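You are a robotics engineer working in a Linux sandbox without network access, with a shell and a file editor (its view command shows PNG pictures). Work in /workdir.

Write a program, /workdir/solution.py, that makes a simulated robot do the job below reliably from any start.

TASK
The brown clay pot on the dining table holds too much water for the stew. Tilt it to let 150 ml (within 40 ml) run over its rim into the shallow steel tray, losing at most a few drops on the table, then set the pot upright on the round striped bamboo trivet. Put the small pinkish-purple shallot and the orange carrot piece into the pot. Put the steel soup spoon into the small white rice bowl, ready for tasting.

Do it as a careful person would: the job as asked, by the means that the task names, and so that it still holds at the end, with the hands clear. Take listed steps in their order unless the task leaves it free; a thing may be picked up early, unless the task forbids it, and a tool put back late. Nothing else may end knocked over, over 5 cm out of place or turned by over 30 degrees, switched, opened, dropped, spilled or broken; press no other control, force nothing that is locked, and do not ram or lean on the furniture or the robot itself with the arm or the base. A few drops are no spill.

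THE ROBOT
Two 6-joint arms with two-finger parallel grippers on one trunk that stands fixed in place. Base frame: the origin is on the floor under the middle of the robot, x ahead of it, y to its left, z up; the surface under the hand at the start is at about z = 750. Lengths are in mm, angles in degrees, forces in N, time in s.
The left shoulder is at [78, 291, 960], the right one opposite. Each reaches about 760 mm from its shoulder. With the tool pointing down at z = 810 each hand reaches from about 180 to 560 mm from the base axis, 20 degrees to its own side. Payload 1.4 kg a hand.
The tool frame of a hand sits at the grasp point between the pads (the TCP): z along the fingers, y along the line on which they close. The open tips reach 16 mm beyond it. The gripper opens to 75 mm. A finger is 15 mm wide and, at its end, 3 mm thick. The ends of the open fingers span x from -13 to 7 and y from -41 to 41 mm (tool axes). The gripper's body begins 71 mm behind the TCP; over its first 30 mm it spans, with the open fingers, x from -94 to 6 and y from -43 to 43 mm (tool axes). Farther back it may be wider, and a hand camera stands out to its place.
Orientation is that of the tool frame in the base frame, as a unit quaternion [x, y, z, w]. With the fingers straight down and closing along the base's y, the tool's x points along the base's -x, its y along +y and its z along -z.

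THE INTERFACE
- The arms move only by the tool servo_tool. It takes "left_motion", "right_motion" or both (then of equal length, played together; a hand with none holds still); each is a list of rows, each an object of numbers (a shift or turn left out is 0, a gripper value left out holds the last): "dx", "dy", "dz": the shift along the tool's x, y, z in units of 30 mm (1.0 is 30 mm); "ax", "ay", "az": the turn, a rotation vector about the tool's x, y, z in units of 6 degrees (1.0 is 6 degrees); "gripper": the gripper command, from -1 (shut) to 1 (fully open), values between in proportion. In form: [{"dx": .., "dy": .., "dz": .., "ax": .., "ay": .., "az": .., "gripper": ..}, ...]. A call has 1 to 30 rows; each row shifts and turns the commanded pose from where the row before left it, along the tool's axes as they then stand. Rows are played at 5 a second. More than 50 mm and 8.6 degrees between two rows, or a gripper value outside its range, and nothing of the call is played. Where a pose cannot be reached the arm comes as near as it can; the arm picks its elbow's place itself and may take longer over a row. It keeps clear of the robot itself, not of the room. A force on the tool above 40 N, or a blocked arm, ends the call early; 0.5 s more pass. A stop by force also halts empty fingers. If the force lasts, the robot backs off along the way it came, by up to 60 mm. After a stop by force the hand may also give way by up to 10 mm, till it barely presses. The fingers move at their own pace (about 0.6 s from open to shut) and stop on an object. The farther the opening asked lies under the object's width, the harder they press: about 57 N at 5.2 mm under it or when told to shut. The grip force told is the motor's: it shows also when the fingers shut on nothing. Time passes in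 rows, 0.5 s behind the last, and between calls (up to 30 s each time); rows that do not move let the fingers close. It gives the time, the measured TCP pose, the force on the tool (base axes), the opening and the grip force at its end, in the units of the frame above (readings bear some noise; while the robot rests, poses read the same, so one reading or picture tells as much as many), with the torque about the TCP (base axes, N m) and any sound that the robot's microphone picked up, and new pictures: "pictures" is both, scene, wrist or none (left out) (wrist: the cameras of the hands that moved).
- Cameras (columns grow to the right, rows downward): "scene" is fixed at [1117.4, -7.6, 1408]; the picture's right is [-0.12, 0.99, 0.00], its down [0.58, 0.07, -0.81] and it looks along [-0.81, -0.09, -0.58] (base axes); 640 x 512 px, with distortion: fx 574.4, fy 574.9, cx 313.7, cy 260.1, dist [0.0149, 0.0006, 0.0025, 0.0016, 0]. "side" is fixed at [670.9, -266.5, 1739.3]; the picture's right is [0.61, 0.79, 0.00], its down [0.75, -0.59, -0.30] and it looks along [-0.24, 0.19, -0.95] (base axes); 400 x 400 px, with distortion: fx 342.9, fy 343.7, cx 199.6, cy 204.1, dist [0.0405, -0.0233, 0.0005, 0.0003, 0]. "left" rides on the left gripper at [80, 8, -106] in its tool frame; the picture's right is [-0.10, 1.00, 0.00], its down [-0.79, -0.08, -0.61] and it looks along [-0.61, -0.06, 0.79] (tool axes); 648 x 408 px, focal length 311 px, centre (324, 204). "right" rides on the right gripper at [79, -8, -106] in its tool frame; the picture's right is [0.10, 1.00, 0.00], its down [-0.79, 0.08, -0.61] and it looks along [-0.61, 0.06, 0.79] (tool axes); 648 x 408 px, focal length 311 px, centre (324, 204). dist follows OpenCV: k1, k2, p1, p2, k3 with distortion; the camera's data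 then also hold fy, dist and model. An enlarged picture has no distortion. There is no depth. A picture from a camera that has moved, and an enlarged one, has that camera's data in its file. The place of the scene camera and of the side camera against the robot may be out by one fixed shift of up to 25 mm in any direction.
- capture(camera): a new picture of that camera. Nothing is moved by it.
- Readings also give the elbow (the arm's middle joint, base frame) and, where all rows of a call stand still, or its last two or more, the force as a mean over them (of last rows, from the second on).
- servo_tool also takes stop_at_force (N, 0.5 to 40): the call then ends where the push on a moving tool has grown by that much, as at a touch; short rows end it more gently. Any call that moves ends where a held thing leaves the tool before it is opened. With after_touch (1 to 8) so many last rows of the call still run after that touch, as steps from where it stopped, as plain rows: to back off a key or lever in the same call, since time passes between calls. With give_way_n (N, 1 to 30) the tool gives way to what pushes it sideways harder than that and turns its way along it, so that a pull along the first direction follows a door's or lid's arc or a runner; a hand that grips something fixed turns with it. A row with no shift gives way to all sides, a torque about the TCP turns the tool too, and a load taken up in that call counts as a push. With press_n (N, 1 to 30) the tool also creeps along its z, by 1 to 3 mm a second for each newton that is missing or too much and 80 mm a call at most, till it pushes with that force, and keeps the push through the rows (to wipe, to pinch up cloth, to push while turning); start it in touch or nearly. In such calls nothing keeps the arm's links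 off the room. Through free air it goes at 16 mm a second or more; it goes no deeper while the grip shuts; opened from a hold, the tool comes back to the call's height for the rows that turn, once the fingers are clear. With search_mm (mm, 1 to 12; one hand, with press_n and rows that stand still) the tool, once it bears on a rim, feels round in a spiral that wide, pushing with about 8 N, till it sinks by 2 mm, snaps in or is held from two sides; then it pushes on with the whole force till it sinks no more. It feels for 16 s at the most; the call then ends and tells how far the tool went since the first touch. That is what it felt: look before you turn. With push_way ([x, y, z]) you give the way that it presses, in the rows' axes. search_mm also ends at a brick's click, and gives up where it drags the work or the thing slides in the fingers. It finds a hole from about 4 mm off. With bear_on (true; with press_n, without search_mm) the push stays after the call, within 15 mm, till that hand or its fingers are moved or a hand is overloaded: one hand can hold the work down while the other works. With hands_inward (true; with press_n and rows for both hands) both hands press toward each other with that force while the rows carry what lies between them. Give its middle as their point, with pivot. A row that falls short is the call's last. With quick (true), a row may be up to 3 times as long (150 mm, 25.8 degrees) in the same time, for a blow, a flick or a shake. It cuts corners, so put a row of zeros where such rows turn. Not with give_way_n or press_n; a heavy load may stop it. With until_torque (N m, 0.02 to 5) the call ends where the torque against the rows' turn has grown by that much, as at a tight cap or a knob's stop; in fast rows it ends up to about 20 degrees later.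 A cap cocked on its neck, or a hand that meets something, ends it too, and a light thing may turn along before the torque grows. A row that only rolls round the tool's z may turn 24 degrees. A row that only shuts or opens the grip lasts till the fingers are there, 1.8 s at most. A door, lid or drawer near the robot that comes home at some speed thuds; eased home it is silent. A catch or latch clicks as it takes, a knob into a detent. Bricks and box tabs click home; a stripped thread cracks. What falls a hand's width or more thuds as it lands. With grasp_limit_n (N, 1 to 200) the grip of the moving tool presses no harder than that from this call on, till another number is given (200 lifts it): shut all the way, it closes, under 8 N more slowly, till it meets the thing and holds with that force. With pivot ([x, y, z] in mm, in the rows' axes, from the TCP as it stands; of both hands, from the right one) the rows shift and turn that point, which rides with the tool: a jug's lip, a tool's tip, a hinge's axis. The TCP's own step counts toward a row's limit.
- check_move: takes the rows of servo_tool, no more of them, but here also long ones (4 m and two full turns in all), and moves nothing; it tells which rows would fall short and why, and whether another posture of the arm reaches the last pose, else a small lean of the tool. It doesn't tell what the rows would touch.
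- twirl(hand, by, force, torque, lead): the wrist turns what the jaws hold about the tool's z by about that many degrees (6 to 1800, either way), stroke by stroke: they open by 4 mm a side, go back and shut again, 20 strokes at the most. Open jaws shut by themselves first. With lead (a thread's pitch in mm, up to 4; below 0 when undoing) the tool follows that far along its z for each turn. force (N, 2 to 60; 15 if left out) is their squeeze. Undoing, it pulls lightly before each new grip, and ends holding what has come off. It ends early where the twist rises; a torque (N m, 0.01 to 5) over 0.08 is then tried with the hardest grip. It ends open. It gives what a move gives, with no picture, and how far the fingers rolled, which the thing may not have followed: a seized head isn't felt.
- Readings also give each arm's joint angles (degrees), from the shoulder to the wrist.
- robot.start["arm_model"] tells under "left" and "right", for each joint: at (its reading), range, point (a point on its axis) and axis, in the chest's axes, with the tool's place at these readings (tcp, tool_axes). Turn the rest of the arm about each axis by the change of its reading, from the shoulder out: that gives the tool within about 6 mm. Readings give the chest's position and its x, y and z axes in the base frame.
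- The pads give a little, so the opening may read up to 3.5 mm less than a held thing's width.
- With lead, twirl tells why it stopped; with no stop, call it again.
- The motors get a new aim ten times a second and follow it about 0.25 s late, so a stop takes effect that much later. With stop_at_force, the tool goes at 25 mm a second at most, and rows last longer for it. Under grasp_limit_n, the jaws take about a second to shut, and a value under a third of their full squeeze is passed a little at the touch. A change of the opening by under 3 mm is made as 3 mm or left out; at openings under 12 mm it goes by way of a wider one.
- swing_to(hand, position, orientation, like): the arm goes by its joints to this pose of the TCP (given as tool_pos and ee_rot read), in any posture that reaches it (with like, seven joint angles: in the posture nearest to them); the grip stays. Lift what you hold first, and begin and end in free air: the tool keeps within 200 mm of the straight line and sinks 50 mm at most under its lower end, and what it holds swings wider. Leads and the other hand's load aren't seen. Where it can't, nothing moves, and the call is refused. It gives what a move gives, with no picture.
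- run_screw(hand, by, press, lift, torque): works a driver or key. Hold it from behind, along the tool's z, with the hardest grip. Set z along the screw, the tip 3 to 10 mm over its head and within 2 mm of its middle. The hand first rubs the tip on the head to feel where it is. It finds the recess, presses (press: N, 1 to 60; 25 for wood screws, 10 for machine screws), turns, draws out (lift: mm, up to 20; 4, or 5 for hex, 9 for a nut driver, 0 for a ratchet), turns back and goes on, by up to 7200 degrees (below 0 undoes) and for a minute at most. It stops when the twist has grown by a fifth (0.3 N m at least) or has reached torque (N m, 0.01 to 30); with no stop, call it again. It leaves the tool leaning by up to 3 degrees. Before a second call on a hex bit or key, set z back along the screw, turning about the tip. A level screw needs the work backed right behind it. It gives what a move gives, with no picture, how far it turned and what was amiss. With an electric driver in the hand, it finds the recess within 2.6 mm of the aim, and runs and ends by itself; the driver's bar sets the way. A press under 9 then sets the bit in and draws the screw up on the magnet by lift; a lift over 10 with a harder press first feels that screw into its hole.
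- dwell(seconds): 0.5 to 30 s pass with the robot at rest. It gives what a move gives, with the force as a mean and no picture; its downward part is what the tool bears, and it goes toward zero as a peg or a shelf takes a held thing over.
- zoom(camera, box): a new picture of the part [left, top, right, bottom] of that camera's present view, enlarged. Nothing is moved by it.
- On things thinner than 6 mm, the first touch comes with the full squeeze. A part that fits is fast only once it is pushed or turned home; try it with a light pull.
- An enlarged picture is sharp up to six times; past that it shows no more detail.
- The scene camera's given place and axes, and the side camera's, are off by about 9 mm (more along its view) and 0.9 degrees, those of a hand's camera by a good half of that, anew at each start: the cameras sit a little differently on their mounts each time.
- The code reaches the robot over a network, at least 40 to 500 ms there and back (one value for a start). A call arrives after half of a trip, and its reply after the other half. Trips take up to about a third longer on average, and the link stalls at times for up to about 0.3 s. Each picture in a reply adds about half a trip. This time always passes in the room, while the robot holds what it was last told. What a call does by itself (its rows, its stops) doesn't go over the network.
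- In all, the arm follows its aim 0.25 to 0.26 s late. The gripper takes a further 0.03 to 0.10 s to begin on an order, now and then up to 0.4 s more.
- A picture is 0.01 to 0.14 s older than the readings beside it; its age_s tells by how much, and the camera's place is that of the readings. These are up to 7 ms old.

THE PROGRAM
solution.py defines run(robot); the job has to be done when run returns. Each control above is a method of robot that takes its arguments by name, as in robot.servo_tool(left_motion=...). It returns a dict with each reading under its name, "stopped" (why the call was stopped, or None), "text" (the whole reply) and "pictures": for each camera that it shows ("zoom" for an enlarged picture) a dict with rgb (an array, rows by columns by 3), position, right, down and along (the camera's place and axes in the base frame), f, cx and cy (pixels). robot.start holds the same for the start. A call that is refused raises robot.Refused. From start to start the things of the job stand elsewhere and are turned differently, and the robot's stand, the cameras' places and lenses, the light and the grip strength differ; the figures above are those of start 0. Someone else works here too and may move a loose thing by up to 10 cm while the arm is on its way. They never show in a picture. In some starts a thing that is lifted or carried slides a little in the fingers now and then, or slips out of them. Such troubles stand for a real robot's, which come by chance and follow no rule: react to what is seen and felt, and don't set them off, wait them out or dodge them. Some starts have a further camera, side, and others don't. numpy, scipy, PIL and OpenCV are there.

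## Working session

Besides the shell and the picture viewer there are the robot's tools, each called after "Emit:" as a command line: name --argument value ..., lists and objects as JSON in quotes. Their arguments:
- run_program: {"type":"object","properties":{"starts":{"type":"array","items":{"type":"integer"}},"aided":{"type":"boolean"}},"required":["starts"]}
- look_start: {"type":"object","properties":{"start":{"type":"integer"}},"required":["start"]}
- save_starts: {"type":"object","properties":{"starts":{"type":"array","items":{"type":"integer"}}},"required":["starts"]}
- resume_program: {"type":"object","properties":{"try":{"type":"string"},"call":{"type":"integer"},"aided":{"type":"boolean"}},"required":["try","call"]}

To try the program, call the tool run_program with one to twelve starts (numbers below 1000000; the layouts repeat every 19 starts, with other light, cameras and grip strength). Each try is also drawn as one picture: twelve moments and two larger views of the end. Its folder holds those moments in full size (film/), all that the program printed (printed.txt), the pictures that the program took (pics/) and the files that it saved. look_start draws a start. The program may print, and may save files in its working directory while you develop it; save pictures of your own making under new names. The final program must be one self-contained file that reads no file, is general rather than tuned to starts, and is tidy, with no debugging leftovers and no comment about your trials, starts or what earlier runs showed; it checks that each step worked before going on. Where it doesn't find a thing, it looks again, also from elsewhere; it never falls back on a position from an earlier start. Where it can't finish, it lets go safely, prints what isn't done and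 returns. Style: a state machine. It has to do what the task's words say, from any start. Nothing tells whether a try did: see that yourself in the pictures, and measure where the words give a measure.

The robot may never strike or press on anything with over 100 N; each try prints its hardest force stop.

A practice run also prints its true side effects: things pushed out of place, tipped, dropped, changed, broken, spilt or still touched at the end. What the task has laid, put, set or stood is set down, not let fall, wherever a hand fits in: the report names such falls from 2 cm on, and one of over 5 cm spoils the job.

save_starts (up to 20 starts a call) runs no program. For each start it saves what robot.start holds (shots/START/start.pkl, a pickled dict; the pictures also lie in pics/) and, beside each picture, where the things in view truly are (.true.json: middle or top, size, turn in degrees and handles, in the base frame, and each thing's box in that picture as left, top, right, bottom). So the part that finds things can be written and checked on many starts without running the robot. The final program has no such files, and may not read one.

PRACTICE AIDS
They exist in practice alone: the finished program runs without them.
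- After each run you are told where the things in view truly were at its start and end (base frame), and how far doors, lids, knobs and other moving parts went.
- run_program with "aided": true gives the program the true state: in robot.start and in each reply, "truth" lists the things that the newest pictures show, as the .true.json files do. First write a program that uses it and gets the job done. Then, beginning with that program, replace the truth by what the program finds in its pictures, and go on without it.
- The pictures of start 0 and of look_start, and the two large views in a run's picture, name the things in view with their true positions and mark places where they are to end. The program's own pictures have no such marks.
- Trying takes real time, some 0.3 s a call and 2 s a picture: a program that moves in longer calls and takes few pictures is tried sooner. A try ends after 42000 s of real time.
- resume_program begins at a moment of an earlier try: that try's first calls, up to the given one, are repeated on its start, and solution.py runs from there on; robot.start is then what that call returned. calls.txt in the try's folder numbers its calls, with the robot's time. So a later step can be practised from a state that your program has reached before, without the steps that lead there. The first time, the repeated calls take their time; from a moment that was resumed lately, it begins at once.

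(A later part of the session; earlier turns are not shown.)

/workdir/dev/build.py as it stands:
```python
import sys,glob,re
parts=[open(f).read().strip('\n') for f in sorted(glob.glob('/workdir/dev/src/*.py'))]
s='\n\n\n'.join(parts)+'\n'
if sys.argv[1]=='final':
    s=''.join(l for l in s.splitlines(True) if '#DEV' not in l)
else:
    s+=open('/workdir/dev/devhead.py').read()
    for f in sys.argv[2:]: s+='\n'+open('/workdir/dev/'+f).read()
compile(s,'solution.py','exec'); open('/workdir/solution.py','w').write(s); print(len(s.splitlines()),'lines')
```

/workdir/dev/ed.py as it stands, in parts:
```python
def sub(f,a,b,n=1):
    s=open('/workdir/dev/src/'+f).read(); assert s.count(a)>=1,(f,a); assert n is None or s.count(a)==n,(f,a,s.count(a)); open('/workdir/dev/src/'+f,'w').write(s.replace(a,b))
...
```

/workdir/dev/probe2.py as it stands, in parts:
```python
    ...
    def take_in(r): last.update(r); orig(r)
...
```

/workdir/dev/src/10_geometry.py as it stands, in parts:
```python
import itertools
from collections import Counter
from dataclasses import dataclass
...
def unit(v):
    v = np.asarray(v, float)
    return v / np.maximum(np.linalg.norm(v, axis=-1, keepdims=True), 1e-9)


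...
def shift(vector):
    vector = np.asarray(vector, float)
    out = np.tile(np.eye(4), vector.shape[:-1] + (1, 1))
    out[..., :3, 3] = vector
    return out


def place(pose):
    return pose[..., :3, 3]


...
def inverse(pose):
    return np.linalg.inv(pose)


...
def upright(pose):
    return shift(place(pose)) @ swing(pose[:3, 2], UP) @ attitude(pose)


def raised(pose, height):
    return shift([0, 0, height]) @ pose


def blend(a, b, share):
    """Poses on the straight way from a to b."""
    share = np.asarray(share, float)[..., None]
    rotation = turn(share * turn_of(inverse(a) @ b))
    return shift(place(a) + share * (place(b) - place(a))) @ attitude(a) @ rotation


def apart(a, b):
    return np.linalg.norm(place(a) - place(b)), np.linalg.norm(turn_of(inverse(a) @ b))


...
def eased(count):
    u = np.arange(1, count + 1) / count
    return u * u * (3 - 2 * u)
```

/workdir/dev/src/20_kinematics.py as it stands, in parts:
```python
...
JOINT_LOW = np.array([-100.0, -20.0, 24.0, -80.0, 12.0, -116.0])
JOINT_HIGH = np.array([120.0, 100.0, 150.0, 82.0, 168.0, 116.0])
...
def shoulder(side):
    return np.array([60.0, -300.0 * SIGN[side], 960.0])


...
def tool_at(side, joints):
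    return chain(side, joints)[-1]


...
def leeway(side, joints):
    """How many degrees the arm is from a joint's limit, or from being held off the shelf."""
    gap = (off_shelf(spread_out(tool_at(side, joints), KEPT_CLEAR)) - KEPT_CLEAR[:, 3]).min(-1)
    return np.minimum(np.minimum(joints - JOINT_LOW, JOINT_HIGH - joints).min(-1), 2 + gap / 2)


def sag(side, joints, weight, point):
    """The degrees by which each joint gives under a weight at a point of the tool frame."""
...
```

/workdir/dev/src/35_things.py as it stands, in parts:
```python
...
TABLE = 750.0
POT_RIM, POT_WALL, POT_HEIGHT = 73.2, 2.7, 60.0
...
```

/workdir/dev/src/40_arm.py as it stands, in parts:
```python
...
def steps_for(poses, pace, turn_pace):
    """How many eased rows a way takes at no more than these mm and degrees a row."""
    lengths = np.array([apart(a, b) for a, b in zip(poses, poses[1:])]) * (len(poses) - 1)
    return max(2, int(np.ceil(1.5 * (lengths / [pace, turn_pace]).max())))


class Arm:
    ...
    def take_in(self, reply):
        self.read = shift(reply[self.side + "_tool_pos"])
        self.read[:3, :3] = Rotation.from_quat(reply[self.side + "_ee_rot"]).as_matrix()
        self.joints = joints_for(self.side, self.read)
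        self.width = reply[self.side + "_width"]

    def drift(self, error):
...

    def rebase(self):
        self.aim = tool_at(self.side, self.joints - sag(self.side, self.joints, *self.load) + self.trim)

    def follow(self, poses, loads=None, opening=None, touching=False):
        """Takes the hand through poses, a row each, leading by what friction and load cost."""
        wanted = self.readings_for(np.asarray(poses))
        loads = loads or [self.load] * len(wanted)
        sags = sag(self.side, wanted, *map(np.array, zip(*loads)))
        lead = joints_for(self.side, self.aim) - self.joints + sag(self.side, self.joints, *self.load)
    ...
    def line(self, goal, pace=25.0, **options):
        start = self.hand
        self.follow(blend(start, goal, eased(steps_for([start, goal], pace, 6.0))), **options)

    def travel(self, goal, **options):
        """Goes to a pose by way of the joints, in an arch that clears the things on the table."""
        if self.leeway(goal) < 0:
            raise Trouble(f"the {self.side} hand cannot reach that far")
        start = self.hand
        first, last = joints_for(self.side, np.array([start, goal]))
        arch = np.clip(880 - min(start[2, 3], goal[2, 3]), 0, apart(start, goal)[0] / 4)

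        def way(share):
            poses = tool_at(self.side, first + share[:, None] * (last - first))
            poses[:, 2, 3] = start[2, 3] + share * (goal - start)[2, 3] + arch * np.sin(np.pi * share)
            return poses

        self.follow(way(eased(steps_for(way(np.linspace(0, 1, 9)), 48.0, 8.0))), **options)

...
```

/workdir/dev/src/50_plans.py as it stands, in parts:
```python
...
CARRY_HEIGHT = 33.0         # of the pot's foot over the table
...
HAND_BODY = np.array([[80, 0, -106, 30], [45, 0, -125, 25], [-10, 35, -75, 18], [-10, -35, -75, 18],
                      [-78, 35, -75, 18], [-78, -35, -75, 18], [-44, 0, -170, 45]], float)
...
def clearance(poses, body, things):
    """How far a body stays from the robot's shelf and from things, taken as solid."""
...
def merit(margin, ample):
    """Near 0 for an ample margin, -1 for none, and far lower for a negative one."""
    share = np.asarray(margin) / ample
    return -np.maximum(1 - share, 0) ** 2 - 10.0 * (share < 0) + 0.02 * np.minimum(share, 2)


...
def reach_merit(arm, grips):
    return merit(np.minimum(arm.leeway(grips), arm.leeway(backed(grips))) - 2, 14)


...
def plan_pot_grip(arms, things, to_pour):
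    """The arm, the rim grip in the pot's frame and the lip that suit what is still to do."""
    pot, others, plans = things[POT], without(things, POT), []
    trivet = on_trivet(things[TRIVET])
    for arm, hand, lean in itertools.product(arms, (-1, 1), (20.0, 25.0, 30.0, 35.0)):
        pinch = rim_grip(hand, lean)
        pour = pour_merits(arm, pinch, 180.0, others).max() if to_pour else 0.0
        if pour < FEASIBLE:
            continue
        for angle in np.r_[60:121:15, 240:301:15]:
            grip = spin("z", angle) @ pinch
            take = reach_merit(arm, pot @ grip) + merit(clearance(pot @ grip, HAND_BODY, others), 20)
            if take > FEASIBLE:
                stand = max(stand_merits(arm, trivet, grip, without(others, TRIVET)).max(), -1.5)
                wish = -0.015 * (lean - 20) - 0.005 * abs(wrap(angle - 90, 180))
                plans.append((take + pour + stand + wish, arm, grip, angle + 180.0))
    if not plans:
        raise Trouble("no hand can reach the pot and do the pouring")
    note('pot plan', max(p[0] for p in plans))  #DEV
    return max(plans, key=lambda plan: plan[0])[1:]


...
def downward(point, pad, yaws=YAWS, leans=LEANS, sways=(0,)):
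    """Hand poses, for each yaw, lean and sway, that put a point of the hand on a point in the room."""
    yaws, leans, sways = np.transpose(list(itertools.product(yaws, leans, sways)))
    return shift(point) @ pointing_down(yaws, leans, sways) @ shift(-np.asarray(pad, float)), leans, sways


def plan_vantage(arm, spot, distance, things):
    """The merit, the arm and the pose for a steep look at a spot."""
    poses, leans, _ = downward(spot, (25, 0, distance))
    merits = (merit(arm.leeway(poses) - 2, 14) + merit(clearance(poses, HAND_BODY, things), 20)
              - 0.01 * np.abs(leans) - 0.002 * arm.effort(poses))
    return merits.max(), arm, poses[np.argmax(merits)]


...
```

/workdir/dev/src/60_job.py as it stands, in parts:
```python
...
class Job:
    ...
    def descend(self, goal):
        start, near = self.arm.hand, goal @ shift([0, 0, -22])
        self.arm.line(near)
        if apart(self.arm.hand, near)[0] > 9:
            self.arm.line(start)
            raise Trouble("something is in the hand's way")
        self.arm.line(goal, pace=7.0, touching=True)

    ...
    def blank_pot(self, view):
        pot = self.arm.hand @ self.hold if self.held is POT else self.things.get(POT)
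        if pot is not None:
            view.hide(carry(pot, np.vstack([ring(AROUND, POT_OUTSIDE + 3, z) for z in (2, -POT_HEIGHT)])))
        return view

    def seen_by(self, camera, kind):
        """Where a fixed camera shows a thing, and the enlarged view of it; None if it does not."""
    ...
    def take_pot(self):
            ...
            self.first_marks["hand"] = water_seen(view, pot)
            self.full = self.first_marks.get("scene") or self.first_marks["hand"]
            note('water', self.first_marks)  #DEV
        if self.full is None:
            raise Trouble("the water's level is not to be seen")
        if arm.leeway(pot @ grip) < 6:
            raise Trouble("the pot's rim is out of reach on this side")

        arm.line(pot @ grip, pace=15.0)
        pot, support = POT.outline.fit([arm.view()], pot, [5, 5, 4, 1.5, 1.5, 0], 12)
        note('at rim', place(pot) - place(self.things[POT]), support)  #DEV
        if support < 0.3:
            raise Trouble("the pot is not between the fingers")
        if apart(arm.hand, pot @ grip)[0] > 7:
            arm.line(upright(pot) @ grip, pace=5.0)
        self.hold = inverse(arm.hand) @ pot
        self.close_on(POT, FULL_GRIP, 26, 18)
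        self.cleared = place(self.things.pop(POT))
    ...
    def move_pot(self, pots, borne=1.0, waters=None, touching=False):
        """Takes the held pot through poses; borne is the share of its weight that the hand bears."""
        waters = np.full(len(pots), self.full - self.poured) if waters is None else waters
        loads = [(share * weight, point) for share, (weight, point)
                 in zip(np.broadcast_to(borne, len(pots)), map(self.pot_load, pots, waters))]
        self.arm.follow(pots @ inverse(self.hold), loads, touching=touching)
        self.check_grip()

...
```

```bash
cd /workdir/dev; cat ed.py; cat t20.py; python3 - <<'E'
from ed import *
sub('40_arm','''        self.width = reply[self.side + "_width"]
''','''        self.width, self.posture = reply[self.side + "_width"], reply[self.side + "_joint angles"]
''')
sub('40_arm','''    def rebase(self):
        self.aim = tool_at(self.side, self.joints - sag(self.side, self.joints, *self.load) + self.trim)
''','''    def rebase(self):
        """After a move that fell short, commands the arm to stay where it is."""
        joints = np.clip(self.joints - sag(self.side, self.joints, *self.load), JOINT_LOW, JOINT_HIGH)
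        self.aim, self.trim = tool_at(self.side, joints), np.zeros(6)
        with contextlib.suppress(self.robot.Refused):
            self.take_in(self.robot.swing_to(hand=self.side, position=place(self.aim).tolist(), like=list(self.posture),
                                             orientation=Rotation.from_matrix(self.aim[:3, :3]).as_quat().tolist()))
''')
sub('10_geometry','import itertools\n','import contextlib\nimport itertools\n')
sub('40_arm','''    def travel(self, goal, **options):''','''    def approach(self, goal, pace=25.0):
        """Comes onto the line of the goal's fingers early, and goes on along it."""
        start = self.hand
        in_line = goal @ shift([0, 0, (inverse(goal) @ start)[2, 3]])
        share = eased(steps_for([start, goal], pace, 6.0) + int(apart(start, in_line)[0] / 5))
        self.follow(blend(in_line, goal, share) @ inverse(in_line) @ blend(start, in_line, np.minimum(3.5 * share, 1)))

    def travel(self, goal, **options):''')
sub('60_job','''        self.arm.line(near)
''','''        self.arm.approach(near)
''')
sub('60_job','''        arm.line(pot @ grip, pace=15.0)
''','''        arm.approach(pot @ grip, pace=15.0)
''')
sub('50_plans','''downward(spot, (25, 0, distance))''','''downward(spot, (15 - distance / 6, 0, distance))''')
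sub('50_plans','''- 0.01 * np.abs(leans) - 0.002''','''- 0.01 * np.abs(leans + 6) - 0.002''')
sub('50_plans','''            take = reach_merit(arm, pot @ grip) + merit(clearance(pot @ grip, HAND_BODY, others), 20)
''','''            take = (reach_merit(arm, pot @ grip) + merit(clearance(pot @ grip, HAND_BODY, others), 20)
                    + max(merit(arm.leeway(raised(pot @ grip, CARRY_HEIGHT)) - 2, 14), -2.0))
''')
sub('60_job','''        pot = self.arm.hand @ self.hold
        self.move_pot(blend(pot, raised(upright(pot), TABLE + CARRY_HEIGHT + POT_HEIGHT + 6 - pot[2, 3]), eased(6)))
''','''        pot = self.arm.hand @ self.hold
        inward = np.outer((0, 10, 20, 30), unit((shoulder(self.arm.side) - place(pot)) * [1, 1, 0]))
        goals = shift(inward) @ raised(upright(pot), TABLE + CARRY_HEIGHT + POT_HEIGHT + 6 - pot[2, 3])
        goal = goals[np.argmax(np.minimum(self.arm.leeway(goals @ inverse(self.hold)), 10))]
        self.move_pot(blend(pot, goal, eased(6)))
''')
E
time python3 t20.py
```

```text
def sub(f,a,b,n=1):
    s=open('/workdir/dev/src/'+f).read(); assert s.count(a)>=1,(f,a); assert n is None or s.count(a)==n,(f,a,s.count(a)); open('/workdir/dev/src/'+f,'w').write(s.replace(a,b))
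def between(f,a,b,new):
    s=open('/workdir/dev/src/'+f).read(); i=s.index(a); j=s.index(b,i); open('/workdir/dev/src/'+f,'w').write(s[:i]+new+s[j:])
from lib import *
import time
class R: pass
for s in range(19):
    r=R(); r.start=load(s); T=truth(s)
    arms=[Arm(r,sd) for sd in ('right','left')]
    th={k:true_pose(T[n],k) for n,k in KINDS.items()}
    t=time.time(); arm,grip,lip=plan_pot_grip(arms,th,True); t1=time.time()-t
    lean=180-tilt_of(grip); oth=without(th,POT)
    m=pour_merits(arm,grip,lip,oth)
    pots=on_trivet(th[TRIVET]); sm=stand_merits(arm,pots,grip,without(oth,TRIVET))
    A=raised(th[POT],33); B=pouring(th[TRAY],YAWS[m.argmax()],lip,0.); 
    t=time.time(); w1=plan_carry(arm,A,B,grip,oth); t2=time.time()-t
    if sm.max()>FEASIBLE: C=raised(pots[sm.argmax()],25); rel=''
    else:
        C=plan_pot_rest(arm,arms[1],grip,oth,place(th[POT])); a2,g2,_=plan_pot_grip(arms,{**th,POT:C},False); rel=f'RELAY {place(C)} {a2.side} {stand_merits(a2,pots,g2,without(oth,TRIVET)).max():.2f}'; C=raised(C,33)
    w2=plan_carry(arm,B,C,grip,oth)
    print(s,arm.side[0],f'ln {lean:.0f} lip {lip:.0f} lee {arm.leeway(th[POT]@grip):.0f} pour {m.max():.2f} rel {wrap(YAWS[m.argmax()]-yaw_of(th[TRAY]),180):.0f} stand {sm.max():.2f} rows {len(w1)} {len(w2)} t {t1:.1f} {t2:.1f}',rel,end=' | ')
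    c0=place(th[POT]); th[POT]=pots[sm.argmax()]
    arms[1].joints=joints_for('left',plan_vantage(arms[1],place(th[BOWL])-40*UP,115.,th)[2])
    items={F:shift(T[F.name]['centre'])@spin('z',T[F.name]['yaw']) for F in (SHALLOT,CARROT)}
    for F in (SHALLOT,CARROT):
        g,w=plan_food_grip(arms[1],F,items,th); fb=finger_body(food_opening(F))
        print(f'{w:.2f} z{g[:2,2].round(2)} in {min(room_in_bowl(g@shift([0,0,-b]),fb,th[BOWL]) for b in (20,35,50)):.0f}/{room_in_bowl(g,fb,th[BOWL]):.0f} lee {min(arms[1].leeway(g),arms[1].leeway(backed(g))):.0f}',end=' ')
        d,w=plan_food_drop(arms[1],F,items,th); items[F]=d; print(f'drop {w:.2f}',end=' ')
    a,g=plan_spoon_grip(arms,th); oth=without(th,SPOON); lay=plan_spoon_lay(a,g,oth)[1]
    print('|',a.side[0],f'{180-tilt_of(g):.0f} {g[2,1]:.2f} {spoon_take_merits(a,th[SPOON],g,oth):.2f} {lay:.2f}',end=' ')
    if lay<FEASIBLE:
        t=time.time(); th[SPOON]=plan_spoon_rest(a,arms[1],g,oth,c0); a,g=plan_spoon_grip(arms,th); print(place(th[SPOON]),a.side,f'{spoon_take_merits(a,th[SPOON],g,oth):.2f} {plan_spoon_lay(a,g,oth)[1]:.2f} t {time.time()-t:.1f}',end='')
    print()
0 r ln 20 lip 270 lee 39 pour 0.10 rel -86 stand 0.11 rows 50 50 t 0.2 0.1  | -0.32 z[0.09 0.14] in 13/-1 lee 10 drop -0.06 -0.09 z[ 0.09 -0.26] in 14/0 lee 15 drop -0.03 | l 8 0.00 0.10 -0.31 
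1 r ln 35 lip 450 lee 48 pour 0.12 rel 86 stand -0.26 rows 17 29 t 0.4 0.0  | -0.03 z[0.06 0.15] in 15/1 lee 20 drop -0.20 0.02 z[-0.   -0.14] in 16/2 lee 13 drop -0.08 | l 8 0.00 0.07 -0.11 
2 r ln 35 lip 420 lee 18 pour 0.11 rel 87 stand -0.38 rows 17 27 t 0.3 0.1  | -0.19 z[0.06 0.15] in 15/1 lee 11 drop -0.12 -0.06 z[0.09 0.  ] in 15/2 lee 14 drop -0.07 | l 0 0.00 0.05 0.03 
3 r ln 20 lip 270 lee 32 pour 0.12 rel 89 stand -112.91 rows 18 18 t 0.3 0.1 RELAY [529.  37. 810.] left 0.12 | -0.19 z[0.06 0.15] in 15/1 lee 11 drop -0.15 -0.06 z[0.09 0.  ] in 15/2 lee 14 drop -0.10 | l 0 0.00 -0.05 0.03 
4 r ln 20 lip 450 lee 33 pour 0.12 rel -86 stand 0.10 rows 17 28 t 0.3 0.1  | -0.08 z[0.06 0.15] in 15/1 lee 14 drop -0.21 0.03 z[-0.   -0.14] in 16/2 lee 13 drop -0.09 | l 8 0.00 -0.04 0.08 
5 r ln 20 lip 270 lee 54 pour 0.02 rel 74 stand 0.05 rows 16 28 t 0.2 0.0  | 0.06 z[0.   0.14] in 16/0 lee 16 drop -0.34 0.12 z[0. 0.] in 17/3 lee 15 drop -0.15 | r 18 -0.13 -0.44 -24.62 [444.  -9. 760.] left 0.09 -0.14 t 0.8
6 r ln 20 lip 270 lee 23 pour -0.10 rel -66 stand 0.11 rows 20 26 t 0.2 0.0  | 0.06 z[0.   0.14] in 16/0 lee 16 drop -0.07 0.12 z[0. 0.] in 17/3 lee 15 drop -0.08 | r 11 0.14 -0.55 -26.80 [490. -40. 760.] left 0.07 0.05 t 0.7
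7 r ln 35 lip 450 lee 51 pour -0.50 rel -30 stand 0.10 rows 17 28 t 0.2 0.0  | -0.30 z[0.09 0.14] in 13/-1 lee 10 drop -0.05 -0.09 z[ 0.09 -0.14] in 16/2 lee 16 drop -0.02 | r 8 0.00 0.11 -369.94 [450.   0. 760.] left 0.06 -0.12 t 0.7
8 r ln 20 lip 270 lee 43 pour -0.15 rel 58 stand 0.10 rows 18 27 t 0.2 0.0  | 0.06 z[0.   0.14] in 16/0 lee 16 drop -0.19 0.12 z[0. 0.] in 17/3 lee 15 drop -0.12 | l 15 0.00 -0.19 -0.48 
9 r ln 30 lip 435 lee 19 pour 0.07 rel -79 stand 0.09 rows 21 28 t 0.2 0.0  | -0.08 z[0.06 0.15] in 15/1 lee 14 drop -0.20 0.03 z[-0.   -0.14] in 16/2 lee 13 drop -0.08 | l 0 0.00 0.04 0.04 
10 r ln 20 lip 450 lee 46 pour 0.11 rel -90 stand 0.08 rows 16 25 t 0.2 0.0  | -0.08 z[0.06 0.15] in 15/1 lee 14 drop -0.14 0.03 z[-0.   -0.14] in 16/2 lee 13 drop -0.08 | l 8 0.00 0.07 -0.14 
11 r ln 30 lip 450 lee 35 pour 0.12 rel -89 stand 0.11 rows 27 28 t 0.2 0.0  | -0.32 z[0.09 0.14] in 13/-1 lee 10 drop -0.07 -0.09 z[ 0.09 -0.26] in 14/0 lee 15 drop -0.02 | l 8 0.00 0.10 -0.31 
12 r ln 25 lip 270 lee 50 pour 0.05 rel 76 stand 0.10 rows 16 24 t 0.2 0.0  | -0.08 z[0.06 0.15] in 15/1 lee 14 drop -0.09 0.03 z[-0.   -0.14] in 16/2 lee 13 drop -0.04 | l 11 -0.14 -0.17 -0.12 
13 r ln 25 lip 450 lee 44 pour 0.00 rel 70 stand 0.10 rows 15 27 t 0.2 0.0  | -0.08 z[0.06 0.15] in 15/1 lee 14 drop -0.14 0.03 z[-0.   -0.14] in 16/2 lee 13 drop -0.08 | l 8 0.00 0.10 -0.11 
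14 r ln 25 lip 270 lee 48 pour 0.06 rel 88 stand 0.02 rows 18 27 t 0.2 0.0  | 0.05 z[0.   0.14] in 16/0 lee 21 drop -0.46 0.13 z[0. 0.] in 17/3 lee 22 drop -0.14 | l 8 -0.14 -0.41 0.02 
15 r ln 25 lip 240 lee 14 pour 0.11 rel 89 stand -0.26 rows 20 27 t 0.2 0.0  | 0.06 z[0.   0.14] in 16/0 lee 16 drop -0.19 0.12 z[0. 0.] in 17/3 lee 15 drop -0.10 | r 23 0.13 -0.88 -0.55 
16 r ln 35 lip 270 lee 55 pour 0.05 rel 74 stand 0.09 rows 18 27 t 0.2 0.0  | -0.19 z[0.06 0.15] in 15/1 lee 11 drop -0.11 -0.06 z[0.09 0.  ] in 15/2 lee 14 drop -0.07 | l 0 0.00 0.04 0.03 
17 r ln 20 lip 255 lee 22 pour 0.11 rel 88 stand 0.11 rows 18 29 t 0.2 0.0  | -0.15 z[0.09 0.14] in 13/-1 lee 18 drop -0.10 0.03 z[-0.   -0.26] in 15/2 lee 15 drop -0.06 | l 0 0.00 0.05 0.04 
18 r ln 20 lip 435 lee 14 pour 0.09 rel -82 stand 0.11 rows 25 26 t 0.2 0.0  | -0.15 z[0.09 0.14] in 13/-1 lee 18 drop -0.13 0.03 z[-0.   -0.26] in 15/2 lee 15 drop -0.08 | l 0 0.00 0.04 0.04 Traceback (most recent call last):
  File "<stdin>", line 2, in <module>
  File "/workdir/dev/ed.py", line 2, in sub
    s=open('/workdir/dev/src/'+f).read(); assert s.count(a)>=1,(f,a); assert n is None or s.count(a)==n,(f,a,s.count(a)); open('/workdir/dev/src/'+f,'w').write(s.replace(a,b))
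      ~~~~^^^^^^^^^^^^^^^^^^^^^^^
FileNotFoundError: [Errno 2] No such file or directory: '/workdir/dev/src/40_arm'

real	0m15.764s
user	0m15.440s
sys	0m0.321s
```

```bash
cd /workdir/dev; python3 - <<'E'
from ed import *
sub('40_arm.py','''        self.width = reply[self.side + "_width"]
''','''        self.width, self.posture = reply[self.side + "_width"], reply[self.side + "_joint angles"]
''')
sub('40_arm.py','''    def rebase(self):
        self.aim = tool_at(self.side, self.joints - sag(self.side, self.joints, *self.load) + self.trim)
''','''    def rebase(self):
        """After a move that fell short, commands the arm to stay where it is."""
        joints = np.clip(self.joints - sag(self.side, self.joints, *self.load), JOINT_LOW, JOINT_HIGH)
        self.aim, self.trim = tool_at(self.side, joints), np.zeros(6)
        orientation = Rotation.from_matrix(self.aim[:3, :3]).as_quat()
        with contextlib.suppress(self.robot.Refused):
            self.take_in(self.robot.swing_to(hand=self.side, position=place(self.aim).tolist(),
                                             orientation=orientation.tolist(), like=list(self.posture)))
''')
sub('10_geometry.py','import itertools\n','import contextlib\nimport itertools\n')
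sub('40_arm.py','''    def travel(self, goal, **options):''','''    def approach(self, goal, pace=25.0):
        """Comes onto the line of the goal's fingers early, and goes on along it."""
        start = self.hand
        in_line = goal @ shift([0, 0, (inverse(goal) @ start)[2, 3]])
        share = eased(steps_for([start, goal], pace, 6.0) + int(apart(start, in_line)[0] / 5))
        self.follow(blend(in_line, goal, share) @ inverse(in_line) @ blend(start, in_line, np.minimum(3.5 * share, 1)))

    def travel(self, goal, **options):''')
sub('60_job.py','''        self.arm.line(near)
''','''        self.arm.approach(near)
''')
sub('60_job.py','''        arm.line(pot @ grip, pace=15.0)
''','''        arm.approach(pot @ grip, pace=15.0)
''')
sub('50_plans.py','''downward(spot, (25, 0, distance))''','''downward(spot, (15 - distance / 6, 0, distance))''')
sub('50_plans.py','''- 0.01 * np.abs(leans) - 0.002''','''- 0.01 * np.abs(leans + 6) - 0.002''')
sub('50_plans.py','''            take = reach_merit(arm, pot @ grip) + merit(clearance(pot @ grip, HAND_BODY, others), 20)
''','''            take = (reach_merit(arm, pot @ grip) + merit(clearance(pot @ grip, HAND_BODY, others), 20)
                    + max(merit(arm.leeway(raised(pot @ grip, CARRY_HEIGHT)) - 2, 14), -2.0))
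''')
sub('60_job.py','''        pot = self.arm.hand @ self.hold
        self.move_pot(blend(pot, raised(upright(pot), TABLE + CARRY_HEIGHT + POT_HEIGHT + 6 - pot[2, 3]), eased(6)))
''','''        pot = self.arm.hand @ self.hold
        inward = np.outer((0, 10, 20, 30), unit((shoulder(self.arm.side) - place(pot)) * [1, 1, 0]))
        goals = shift(inward) @ raised(upright(pot), TABLE + CARRY_HEIGHT + POT_HEIGHT + 6 - pot[2, 3])
        goal = goals[np.argmax(np.minimum(self.arm.leeway(goals @ inverse(self.hold)), 10))]
        self.move_pot(blend(pot, goal, eased(6)))
''')
E
time python3 t20.py | cut -c1-150; cd ..; for d in runs/012_*; do echo $d; grep -e 'spoon in bowl' -e 'closed' -e 'off centre' $d/log.txt | cut -d' ' -f3- | tr '\n' ';'; echo; done
```

```text
0 r ln 20 lip 270 lee 39 pour 0.10 rel -86 stand 0.11 rows 50 50 t 0.2 0.0  | -0.32 z[0.09 0.14] in 13/-1 lee 10 drop -0.08 -0.09 z[ 0.09 -0.26] in 14
1 r ln 35 lip 450 lee 48 pour 0.12 rel 86 stand -0.26 rows 17 29 t 0.2 0.0  | -0.03 z[0.06 0.15] in 15/1 lee 20 drop -0.21 0.02 z[-0.   -0.14] in 16/2
2 r ln 35 lip 270 lee 50 pour -0.14 rel 57 stand -0.34 rows 16 22 t 0.2 0.0  | -0.19 z[0.06 0.15] in 15/1 lee 11 drop -0.08 -0.06 z[0.09 0.  ] in 15/2
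3 r ln 20 lip 270 lee 32 pour 0.12 rel 89 stand -112.91 rows 18 18 t 0.2 0.0 RELAY [529.  37. 810.] left 0.12 | -0.19 z[0.06 0.15] in 15/1 lee 11 drop
4 r ln 20 lip 450 lee 33 pour 0.12 rel -86 stand 0.10 rows 17 28 t 0.2 0.0  | 0.01 z[0.06 0.15] in 15/1 lee 14 drop -0.19 0.09 z[0. 0.] in 17/3 lee 13
5 r ln 20 lip 270 lee 54 pour 0.02 rel 74 stand 0.05 rows 16 28 t 0.2 0.0  | 0.06 z[0.   0.14] in 16/0 lee 16 drop -0.34 0.12 z[0. 0.] in 17/3 lee 15 
6 r ln 20 lip 270 lee 23 pour -0.10 rel -66 stand 0.11 rows 20 26 t 0.2 0.0  | 0.06 z[0.   0.14] in 16/0 lee 16 drop -0.07 0.12 z[0. 0.] in 17/3 lee 1
7 r ln 35 lip 450 lee 51 pour -0.50 rel -30 stand 0.10 rows 17 28 t 0.2 0.0  | -0.32 z[0.09 0.14] in 13/-1 lee 10 drop -0.06 -0.09 z[ 0.09 -0.26] in 1
8 r ln 20 lip 270 lee 43 pour -0.15 rel 58 stand 0.10 rows 18 27 t 0.2 0.0  | 0.06 z[0.   0.14] in 16/0 lee 16 drop -0.19 0.12 z[0. 0.] in 17/3 lee 15
9 r ln 30 lip 420 lee 37 pour 0.07 rel -79 stand 0.09 rows 18 28 t 0.2 0.0  | 0.01 z[0.06 0.15] in 15/1 lee 14 drop -0.20 0.09 z[0. 0.] in 17/3 lee 13
10 r ln 20 lip 450 lee 46 pour 0.11 rel -90 stand 0.08 rows 16 25 t 0.2 0.0  | 0.01 z[0.06 0.15] in 15/1 lee 14 drop -0.14 0.09 z[0. 0.] in 17/3 lee 1
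11 r ln 30 lip 450 lee 35 pour 0.12 rel -89 stand 0.11 rows 27 28 t 0.2 0.0  | -0.32 z[0.09 0.14] in 13/-1 lee 10 drop -0.08 -0.09 z[ 0.09 -0.26] in 1
12 r ln 25 lip 270 lee 50 pour 0.05 rel 76 stand 0.10 rows 16 24 t 0.2 0.0  | 0.01 z[0.06 0.15] in 15/1 lee 14 drop -0.09 0.09 z[0. 0.] in 17/3 lee 13
13 r ln 25 lip 450 lee 44 pour 0.00 rel 70 stand 0.10 rows 15 27 t 0.2 0.0  | 0.01 z[0.06 0.15] in 15/1 lee 14 drop -0.14 0.09 z[0. 0.] in 17/3 lee 13
14 r ln 25 lip 270 lee 48 pour 0.06 rel 88 stand 0.02 rows 18 27 t 0.2 0.0  | 0.06 z[0.   0.14] in 16/0 lee 21 drop -0.45 0.13 z[0. 0.] in 17/3 lee 22
15 r ln 30 lip 240 lee 28 pour 0.10 rel 89 stand -0.26 rows 20 28 t 0.2 0.0  | 0.06 z[0.   0.14] in 16/0 lee 16 drop -0.19 0.12 z[0. 0.] in 17/3 lee 1
16 r ln 35 lip 270 lee 55 pour 0.05 rel 74 stand 0.09 rows 18 27 t 0.2 0.0  | -0.19 z[0.06 0.15] in 15/1 lee 11 drop -0.07 -0.06 z[0.09 0.  ] in 15/2 
17 r ln 20 lip 255 lee 22 pour 0.11 rel 88 stand 0.11 rows 18 29 t 0.2 0.0  | -0.15 z[0.09 0.14] in 13/-1 lee 18 drop -0.12 0.03 z[-0.   -0.26] in 15/
18 r ln 20 lip 420 lee 31 pour 0.09 rel -82 stand 0.11 rows 22 26 t 0.2 0.0  | -0.15 z[0.09 0.14] in 13/-1 lee 18 drop -0.13 0.03 z[-0.   -0.26] in 15
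runs/012_start401
closed 3.00;closed 2.70;off centre 3.28;closed 26.10;closed 24.40;closed 10.10;spoon in bowl 0.86;
runs/012_start402
closed 3.10;closed 4.70;off centre 3.79;closed 25.70;closed 25.40;closed 10.20;spoon in bowl 0.93;
runs/012_start404
closed 2.70;off centre 2.57;closed 26.10;closed 24.20;closed 10.50;closed 10.10;spoon in bowl 0.84;
runs/012_start405
closed 2.80;off centre 6.81;closed 26.40;closed 24.20;closed 10.20;closed 0.00;closed 10.20;spoon in bowl 0.58;
runs/012_start406
closed 3.20;off centre 9.25;closed 26.40;closed 24.70;closed 10.00;closed 10.00;spoon in bowl 0.94;
runs/012_start413
closed 3.00;off centre 1.63;closed 25.50;closed 24.30;closed 10.30;spoon in bowl 0.90;
runs/012_start414
closed 2.70;off centre 17.37;closed 26.00;closed 24.40;closed 10.10;closed 10.10;spoon in bowl 0.84;
runs/012_start415
closed 5.90;off centre 6.15;closed 25.60;closed 25.30;closed 10.30;spoon in bowl 1.00;
real	0m13.046s
user	0m15.574s
sys	0m0.204s
```

```bash
cd /workdir/dev; python3 build.py dev; cp -r src src_014
```

```text
2025 lines
```

Emit:
run_program --starts '[418,419,422,426,427,428,429,430,431,433,435,436]'

```text
start 418: the program ran to its end; ended at 158 s after 122 calls; force stops 0; side effects: none; picture: runs/014_start418/film.png
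truly, at the start (base frame, mm): clay pot middle [539.0, -16.0, 780.0], turned 78.0 degrees; steel tray middle [429.0, -312.0, 759.0], turned -64.0 degrees; bamboo trivet middle [340.0, 140.0, 754.0], turned 1.0 degrees; shallot middle [566.0, 220.0, 778.0], turned 79.0 degrees; carrot piece middle [570.0, 179.0, 775.0], turned 90.0 degrees; soup spoon middle [368.0, -60.0, 754.0], turned -45.0 degrees; rice bowl middle [570.0, 190.0, 782.0], turned 90.0 degrees; yellow mango middle [370.0, 400.0, 778.0], turned 160.0 degrees
truly, at the end (base frame, mm): clay pot middle [341.0, 140.0, 788.0], turned 69.0 degrees; steel tray middle [429.0, -312.0, 759.0], turned -64.0 degrees; bamboo trivet middle [340.0, 140.0, 754.0], turned 1.0 degrees; shallot middle [357.0, 152.0, 776.0], turned 18.0 degrees; carrot piece middle [320.0, 127.0, 775.0], turned 39.0 degrees; soup spoon middle [570.0, 166.0, 795.0], turned 98.0 degrees; rice bowl middle [566.0, 190.0, 782.0], turned 83.0 degrees; yellow mango middle [370.0, 400.0, 778.0], turned 160.0 degrees; dinner plate middle [530.0, 470.0, 760.0], turned 90.0 degrees
About 167 ml have been poured.
The job is done.

start 419: the program ran to its end; ended at 202 s after 158 calls; force stops 0; side effects: none; picture: runs/014_start419/film.png
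truly, at the start (base frame, mm): clay pot middle [505.0, 77.0, 780.0], turned -2.0 degrees; steel tray middle [562.0, -172.0, 759.0], turned 24.0 degrees; bamboo trivet middle [302.0, 298.0, 754.0], turned 112.0 degrees; shallot middle [516.0, 320.0, 778.0], turned 79.0 degrees; carrot piece middle [520.0, 279.0, 775.0], turned 90.0 degrees; soup spoon middle [302.0, 60.0, 754.0], turned -37.0 degrees; rice bowl middle [520.0, 290.0, 782.0], turned 90.0 degrees; yellow mango middle [320.0, 500.0, 778.0], turned 160.0 degrees
truly, at the end (base frame, mm): clay pot middle [310.0, 298.0, 788.0], turned 60.0 degrees; steel tray middle [562.0, -172.0, 759.0], turned 24.0 degrees; bamboo trivet middle [302.0, 298.0, 754.0], turned 112.0 degrees; shallot middle [336.0, 301.0, 777.0], turned 13.0 degrees; carrot piece middle [287.0, 295.0, 775.0], turned 18.0 degrees; soup spoon middle [518.0, 265.0, 794.0], turned 87.0 degrees; rice bowl middle [517.0, 289.0, 782.0], turned 85.0 degrees; yellow mango middle [320.0, 500.0, 778.0], turned 160.0 degrees; dinner plate middle [480.0, 570.0, 760.0], turned 90.0 degrees; knotted fruit bag middle [443.0, 770.0, 790.0], turned 89.0 degrees
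About 143 ml have been poured.
Trouble: the carrot piece is not to be seen in the pot.
Trouble: the left arm was stopped: stopped in row 6 (left hand): the held thing left the tool; the commanded pose is now the measured one.
Trouble: the spoon has slipped out of the fingers.
The job is done.

start 422: the program ran to its end; ended at 178 s after 124 calls; force stops 0; side effects: none; picture: runs/014_start422/film.png
truly, at the start (base frame, mm): clay pot middle [539.0, -12.0, 780.0], turned 12.0 degrees; steel tray middle [476.0, -265.0, 759.0], turned 16.0 degrees; bamboo trivet middle [282.0, 208.0, 754.0], turned 85.0 degrees; shallot middle [516.0, 270.0, 778.0], turned 79.0 degrees; carrot piece middle [520.0, 229.0, 775.0], turned 90.0 degrees; soup spoon middle [304.0, -38.0, 754.0], turned -122.0 degrees; rice bowl middle [520.0, 240.0, 782.0], turned 90.0 degrees; yellow mango middle [320.0, 450.0, 778.0], turned 160.0 degrees
truly, at the end (base frame, mm): clay pot middle [291.0, 219.0, 788.0], turned 49.0 degrees; steel tray middle [476.0, -265.0, 759.0], turned 16.0 degrees; bamboo trivet middle [282.0, 208.0, 754.0], turned 85.0 degrees; shallot middle [318.0, 223.0, 777.0], turned 8.0 degrees; carrot piece middle [269.0, 212.0, 775.0], turned 29.0 degrees; soup spoon middle [530.0, 267.0, 796.0], turned -110.0 degrees; rice bowl middle [520.0, 240.0, 782.0], turned 90.0 degrees; yellow mango middle [320.0, 450.0, 778.0], turned 160.0 degrees; dinner plate middle [480.0, 520.0, 760.0], turned 90.0 degrees
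About 158 ml have been poured.
The job is done.

start 426: the program ran to its end; ended at 205 s after 131 calls; force stops 0; side effects: none; picture: runs/014_start426/film.png
truly, at the start (base frame, mm): clay pot middle [375.0, 22.0, 780.0], turned -176.0 degrees; steel tray middle [424.0, -281.0, 759.0], turned -78.0 degrees; bamboo trivet middle [282.0, 208.0, 754.0], turned -83.0 degrees; shallot middle [466.0, 220.0, 778.0], turned 79.0 degrees; carrot piece middle [470.0, 179.0, 775.0], turned 90.0 degrees; soup spoon middle [251.0, -197.0, 754.0], turned 91.0 degrees; rice bowl middle [470.0, 190.0, 782.0], turned 90.0 degrees; yellow mango middle [270.0, 400.0, 778.0], turned 160.0 degrees; dinner plate middle [430.0, 470.0, 760.0], turned 90.0 degrees
truly, at the end (base frame, mm): clay pot middle [273.0, 212.0, 788.0], turned -111.0 degrees; steel tray middle [424.0, -281.0, 759.0], turned -78.0 degrees; bamboo trivet middle [282.0, 208.0, 754.0], turned -83.0 degrees; shallot middle [290.0, 214.0, 776.0], turned 12.0 degrees; carrot piece middle [250.0, 213.0, 775.0], turned 10.0 degrees; soup spoon middle [471.0, 165.0, 794.0], turned 91.0 degrees; rice bowl middle [468.0, 190.0, 782.0], turned 86.0 degrees; yellow mango middle [270.0, 400.0, 778.0], turned 160.0 degrees; yellow mango middle [260.0, 680.0, 778.0], turned 100.0 degrees; knotted fruit bag middle [393.0, 670.0, 790.0], turned 89.0 degrees; dinner plate middle [430.0, 470.0, 760.0], turned 90.0 degrees
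About 187 ml have been poured.
The job is done.

start 427: the program ran to its end; ended at 204 s after 144 calls; force stops 0; side effects: none; picture: runs/014_start427/film.png
truly, at the start (base frame, mm): clay pot middle [470.0, 40.0, 780.0], turned 90.0 degrees; steel tray middle [442.0, -235.0, 759.0], turned -21.0 degrees; bamboo trivet middle [300.0, 273.0, 754.0], turned 106.0 degrees; shallot middle [516.0, 270.0, 778.0], turned 79.0 degrees; carrot piece middle [520.0, 229.0, 775.0], turned 90.0 degrees; soup spoon middle [298.0, 53.0, 754.0], turned 56.0 degrees; rice bowl middle [520.0, 240.0, 782.0], turned 90.0 degrees; yellow mango middle [320.0, 450.0, 778.0], turned 160.0 degrees; dinner plate middle [480.0, 520.0, 760.0], turned 90.0 degrees
truly, at the end (base frame, mm): clay pot middle [292.0, 281.0, 788.0], turned 138.0 degrees; steel tray middle [443.0, -236.0, 759.0], turned -21.0 degrees; bamboo trivet middle [300.0, 273.0, 754.0], turned 106.0 degrees; shallot middle [312.0, 284.0, 776.0], turned 9.0 degrees; carrot piece middle [269.0, 279.0, 775.0], turned 19.0 degrees; soup spoon middle [543.0, 229.0, 795.0], turned 150.0 degrees; rice bowl middle [520.0, 240.0, 782.0], turned 90.0 degrees; yellow mango middle [320.0, 450.0, 778.0], turned 160.0 degrees; yellow mango middle [310.0, 730.0, 778.0], turned 100.0 degrees; dinner plate middle [480.0, 520.0, 760.0], turned 90.0 degrees; knotted fruit bag middle [443.0, 720.0, 790.0], turned 89.0 degrees
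About 193 ml have been poured.
The job is done.

start 428: the program ran to its end; ended at 166 s after 117 calls; force stops 0; side effects: none; picture: runs/014_start428/film.png
truly, at the start (base frame, mm): clay pot middle [496.0, 10.0, 780.0], turned 4.0 degrees; steel tray middle [381.0, -204.0, 759.0], turned 10.0 degrees; bamboo trivet middle [301.0, 235.0, 754.0], turned -175.0 degrees; shallot middle [516.0, 270.0, 778.0], turned 79.0 degrees; carrot piece middle [520.0, 229.0, 775.0], turned 90.0 degrees; soup spoon middle [290.0, 46.0, 754.0], turned 41.0 degrees; rice bowl middle [520.0, 240.0, 782.0], turned 90.0 degrees; yellow mango middle [320.0, 450.0, 778.0], turned 160.0 degrees; dinner plate middle [480.0, 520.0, 760.0], turned 90.0 degrees
truly, at the end (base frame, mm): clay pot middle [304.0, 230.0, 788.0], turned 49.0 degrees; steel tray middle [381.0, -204.0, 759.0], turned 10.0 degrees; bamboo trivet middle [301.0, 235.0, 754.0], turned -175.0 degrees; shallot middle [331.0, 234.0, 777.0], turned 21.0 degrees; carrot piece middle [283.0, 228.0, 775.0], turned 19.0 degrees; soup spoon middle [537.0, 217.0, 796.0], turned 120.0 degrees; rice bowl middle [517.0, 240.0, 782.0], turned 84.0 degrees; yellow mango middle [320.0, 450.0, 778.0], turned 160.0 degrees; yellow mango middle [310.0, 730.0, 778.0], turned 100.0 degrees; dinner plate middle [480.0, 520.0, 760.0], turned 90.0 degrees; knotted fruit bag middle [443.0, 720.0, 790.0], turned 89.0 degrees
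About 154 ml have been poured.
The job is done.

start 429: the program ran to its end; ended at 114 s after 146 calls; force stops 0; side effects: none; picture: runs/014_start429/film.png
truly, at the start (base frame, mm): clay pot middle [562.0, -10.0, 780.0], turned -83.0 degrees; steel tray middle [495.0, -311.0, 759.0], turned -21.0 degrees; bamboo trivet middle [375.0, 226.0, 754.0], turned -1.0 degrees; shallot middle [566.0, 220.0, 778.0], turned 79.0 degrees; carrot piece middle [570.0, 179.0, 775.0], turned 90.0 degrees; soup spoon middle [361.0, 41.0, 754.0], turned -6.0 degrees; rice bowl middle [570.0, 190.0, 782.0], turned 90.0 degrees; yellow mango middle [370.0, 400.0, 778.0], turned 160.0 degrees
truly, at the end (base frame, mm): clay pot middle [559.0, -3.0, 780.0], turned -140.0 degrees; steel tray middle [495.0, -311.0, 759.0], turned -21.0 degrees; bamboo trivet middle [375.0, 226.0, 754.0], turned -1.0 degrees; shallot middle [566.0, 220.0, 778.0], turned 79.0 degrees; carrot piece middle [570.0, 179.0, 775.0], turned 90.0 degrees; soup spoon middle [361.0, 41.0, 754.0], turned -6.0 degrees; rice bowl middle [570.0, 190.0, 782.0], turned 90.0 degrees; yellow mango middle [370.0, 400.0, 778.0], turned 160.0 degrees; yellow mango middle [360.0, 680.0, 778.0], turned 100.0 degrees; knotted fruit bag middle [493.0, 670.0, 790.0], turned 89.0 degrees; dinner plate middle [530.0, 470.0, 760.0], turned 90.0 degrees
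Trouble: the hand's camera does not show the thing where it should be.
Trouble: the hand's camera does not show the thing where it should be.
Trouble: the hand's camera does not show the thing where it should be.
Trouble: the hand's camera does not show the thing where it should be.
Trouble: the hand's camera does not show the thing where it should be.
Trouble: the hand's camera does not show the thing where it should be.
Trouble: the right arm was stopped: stopped in row 11 (right hand): the arm was blocked; the commanded pose is now the measured one.
Not done: pour 150 ml into the tray; stand the pot on the trivet; put the shallot into the pot; put the carrot piece into the pot; put the spoon into the rice bowl.

start 430: the program ran to its end; ended at 185 s after 134 calls; force stops 0; side effects: none; picture: runs/014_start430/film.png
truly, at the start (base frame, mm): clay pot middle [470.0, 40.0, 780.0], turned 90.0 degrees; steel tray middle [552.0, -275.0, 759.0], turned 44.0 degrees; bamboo trivet middle [330.0, 240.0, 754.0], turned 90.0 degrees; shallot middle [516.0, 270.0, 778.0], turned 79.0 degrees; carrot piece middle [520.0, 229.0, 775.0], turned 90.0 degrees; soup spoon middle [305.0, 59.0, 754.0], turned -23.0 degrees; rice bowl middle [520.0, 240.0, 782.0], turned 90.0 degrees; yellow mango middle [320.0, 450.0, 778.0], turned 160.0 degrees; dinner plate middle [480.0, 520.0, 760.0], turned 90.0 degrees
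truly, at the end (base frame, mm): clay pot middle [328.0, 244.0, 788.0], turned 123.0 degrees; steel tray middle [552.0, -275.0, 759.0], turned 44.0 degrees; bamboo trivet middle [330.0, 240.0, 754.0], turned 90.0 degrees; shallot middle [354.0, 247.0, 777.0], turned 13.0 degrees; carrot piece middle [304.0, 242.0, 775.0], turned 18.0 degrees; soup spoon middle [513.0, 213.0, 795.0], turned 78.0 degrees; rice bowl middle [517.0, 239.0, 782.0], turned 84.0 degrees; yellow mango middle [320.0, 450.0, 778.0], turned 160.0 degrees; yellow mango middle [310.0, 730.0, 778.0], turned 100.0 degrees; dinner plate middle [480.0, 520.0, 760.0], turned 90.0 degrees; knotted fruit bag middle [443.0, 720.0, 790.0], turned 89.0 degrees
About 119 ml have been poured.
Trouble: the carrot piece is not to be seen in the pot.
The job is done.

start 431: the program ran to its end; ended at 150 s after 123 calls; force stops 0; side effects: none; picture: runs/014_start431/film.png
truly, at the start (base frame, mm): clay pot middle [532.0, 8.0, 780.0], turned 6.0 degrees; steel tray middle [468.0, -238.0, 759.0], turned 80.0 degrees; bamboo trivet middle [302.0, 237.0, 754.0], turned -65.0 degrees; shallot middle [516.0, 270.0, 778.0], turned 79.0 degrees; carrot piece middle [520.0, 229.0, 775.0], turned 90.0 degrees; soup spoon middle [298.0, 10.0, 754.0], turned -61.0 degrees; rice bowl middle [520.0, 240.0, 782.0], turned 90.0 degrees; yellow mango middle [320.0, 450.0, 778.0], turned 160.0 degrees; dinner plate middle [480.0, 520.0, 760.0], turned 90.0 degrees
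truly, at the end (base frame, mm): clay pot middle [303.0, 235.0, 788.0], turned 31.0 degrees; steel tray middle [451.0, -215.0, 759.0], turned 82.0 degrees; bamboo trivet middle [302.0, 237.0, 754.0], turned -65.0 degrees; shallot middle [323.0, 245.0, 776.0], turned -1.0 degrees; carrot piece middle [282.0, 224.0, 775.0], turned 28.0 degrees; soup spoon middle [520.0, 217.0, 794.0], turned 98.0 degrees; rice bowl middle [517.0, 240.0, 782.0], turned 84.0 degrees; yellow mango middle [320.0, 450.0, 778.0], turned 160.0 degrees; yellow mango middle [310.0, 730.0, 778.0], turned 100.0 degrees; dinner plate middle [480.0, 520.0, 760.0], turned 90.0 degrees; knotted fruit bag middle [443.0, 720.0, 790.0], turned 89.0 degrees
About 145 ml have been poured.
The job is done.

start 433: the program ran to its end; ended at 216 s after 267 calls; force stops 0; side effects: none; picture: runs/014_start433/film.png
truly, at the start (base frame, mm): clay pot middle [531.0, -24.0, 780.0], turned -98.0 degrees; steel tray middle [454.0, -347.0, 759.0], turned -29.0 degrees; bamboo trivet middle [237.0, 135.0, 754.0], turned -170.0 degrees; shallot middle [466.0, 220.0, 778.0], turned 79.0 degrees; carrot piece middle [470.0, 179.0, 775.0], turned 90.0 degrees; soup spoon middle [249.0, -55.0, 754.0], turned -32.0 degrees; rice bowl middle [470.0, 190.0, 782.0], turned 90.0 degrees; yellow mango middle [270.0, 400.0, 778.0], turned 160.0 degrees; dinner plate middle [430.0, 470.0, 760.0], turned 90.0 degrees
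truly, at the end (base frame, mm): clay pot middle [250.0, 129.0, 788.0], turned -71.0 degrees; steel tray middle [454.0, -347.0, 759.0], turned -29.0 degrees; bamboo trivet middle [237.0, 135.0, 754.0], turned -170.0 degrees; shallot middle [271.0, 135.0, 777.0], turned 45.0 degrees; carrot piece middle [230.0, 118.0, 775.0], turned 30.0 degrees; soup spoon middle [528.0, -40.0, 755.0], turned -158.0 degrees; rice bowl middle [467.0, 191.0, 782.0], turned 85.0 degrees; yellow mango middle [270.0, 400.0, 778.0], turned 160.0 degrees; knotted fruit bag middle [393.0, 670.0, 790.0], turned 89.0 degrees; dinner plate middle [430.0, 470.0, 760.0], turned 90.0 degrees
Trouble: the right arm was stopped: stopped in row 6 (right hand): the held thing left the tool; the commanded pose is now the measured one.
Trouble: the pot has slipped out of the fingers.
About 143 ml have been poured.
Trouble: the hand's camera does not show the thing where it should be.
Trouble: the hand's camera does not show the thing where it should be.
Trouble: the hand's camera does not show the thing where it should be.
Trouble: the hand's camera does not show the thing where it should be.
Trouble: the hand's camera does not show the thing where it should be.
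Trouble: the hand's camera does not show the thing where it should be.
Trouble: the hand's camera does not show the thing where it should be.
Not done: put the spoon into the rice bowl.

start 435: the program ran to its end; ended at 152 s after 125 calls; force stops 0; side effects: none; picture: runs/014_start435/film.png
truly, at the start (base frame, mm): clay pot middle [477.0, -13.0, 780.0], turned -100.0 degrees; steel tray middle [442.0, -298.0, 759.0], turned -138.0 degrees; bamboo trivet middle [317.0, 218.0, 754.0], turned -172.0 degrees; shallot middle [516.0, 220.0, 778.0], turned 79.0 degrees; carrot piece middle [520.0, 179.0, 775.0], turned 90.0 degrees; soup spoon middle [301.0, 27.0, 754.0], turned -154.0 degrees; rice bowl middle [520.0, 190.0, 782.0], turned 90.0 degrees; yellow mango middle [320.0, 400.0, 778.0], turned 160.0 degrees; dinner plate middle [480.0, 470.0, 760.0], turned 90.0 degrees
truly, at the end (base frame, mm): clay pot middle [322.0, 221.0, 788.0], turned -142.0 degrees; steel tray middle [442.0, -298.0, 759.0], turned -138.0 degrees; bamboo trivet middle [317.0, 218.0, 754.0], turned -172.0 degrees; shallot middle [349.0, 220.0, 777.0], turned 22.0 degrees; carrot piece middle [296.0, 222.0, 775.0], turned 9.0 degrees; soup spoon middle [528.0, 218.0, 796.0], turned -122.0 degrees; rice bowl middle [518.0, 192.0, 782.0], turned 87.0 degrees; yellow mango middle [320.0, 400.0, 778.0], turned 160.0 degrees; yellow mango middle [310.0, 680.0, 778.0], turned 100.0 degrees; knotted fruit bag middle [443.0, 670.0, 790.0], turned 89.0 degrees; dinner plate middle [480.0, 470.0, 760.0], turned 90.0 degrees; baby food flask middle [557.0, 790.0, 882.0], turned 90.0 degrees
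About 158 ml have been poured.
The job is done.

start 436: the program ran to its end; ended at 157 s after 119 calls; force stops 0; side effects: none; picture: runs/014_start436/film.png
truly, at the start (base frame, mm): clay pot middle [470.0, -10.0, 780.0], turned 90.0 degrees; steel tray middle [462.0, -301.0, 759.0], turned -38.0 degrees; bamboo trivet middle [282.0, 158.0, 754.0], turned -96.0 degrees; shallot middle [516.0, 220.0, 778.0], turned 79.0 degrees; carrot piece middle [520.0, 179.0, 775.0], turned 90.0 degrees; soup spoon middle [302.0, 6.0, 754.0], turned -160.0 degrees; rice bowl middle [520.0, 190.0, 782.0], turned 90.0 degrees; yellow mango middle [320.0, 400.0, 778.0], turned 160.0 degrees; dinner plate middle [480.0, 470.0, 760.0], turned 90.0 degrees
truly, at the end (base frame, mm): clay pot middle [279.0, 158.0, 788.0], turned 161.0 degrees; steel tray middle [462.0, -301.0, 759.0], turned -38.0 degrees; bamboo trivet middle [282.0, 158.0, 754.0], turned -96.0 degrees; shallot middle [305.0, 166.0, 777.0], turned 29.0 degrees; carrot piece middle [257.0, 155.0, 775.0], turned 19.0 degrees; soup spoon middle [533.0, 211.0, 794.0], turned -132.0 degrees; rice bowl middle [517.0, 192.0, 782.0], turned 86.0 degrees; yellow mango middle [320.0, 400.0, 778.0], turned 160.0 degrees; yellow mango middle [310.0, 680.0, 778.0], turned 100.0 degrees; knotted fruit bag middle [443.0, 670.0, 790.0], turned 89.0 degrees; dinner plate middle [480.0, 470.0, 760.0], turned 90.0 degrees; baby food flask middle [556.0, 790.0, 882.0], turned 90.0 degrees
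About 133 ml have been poured.
The job is done.
```

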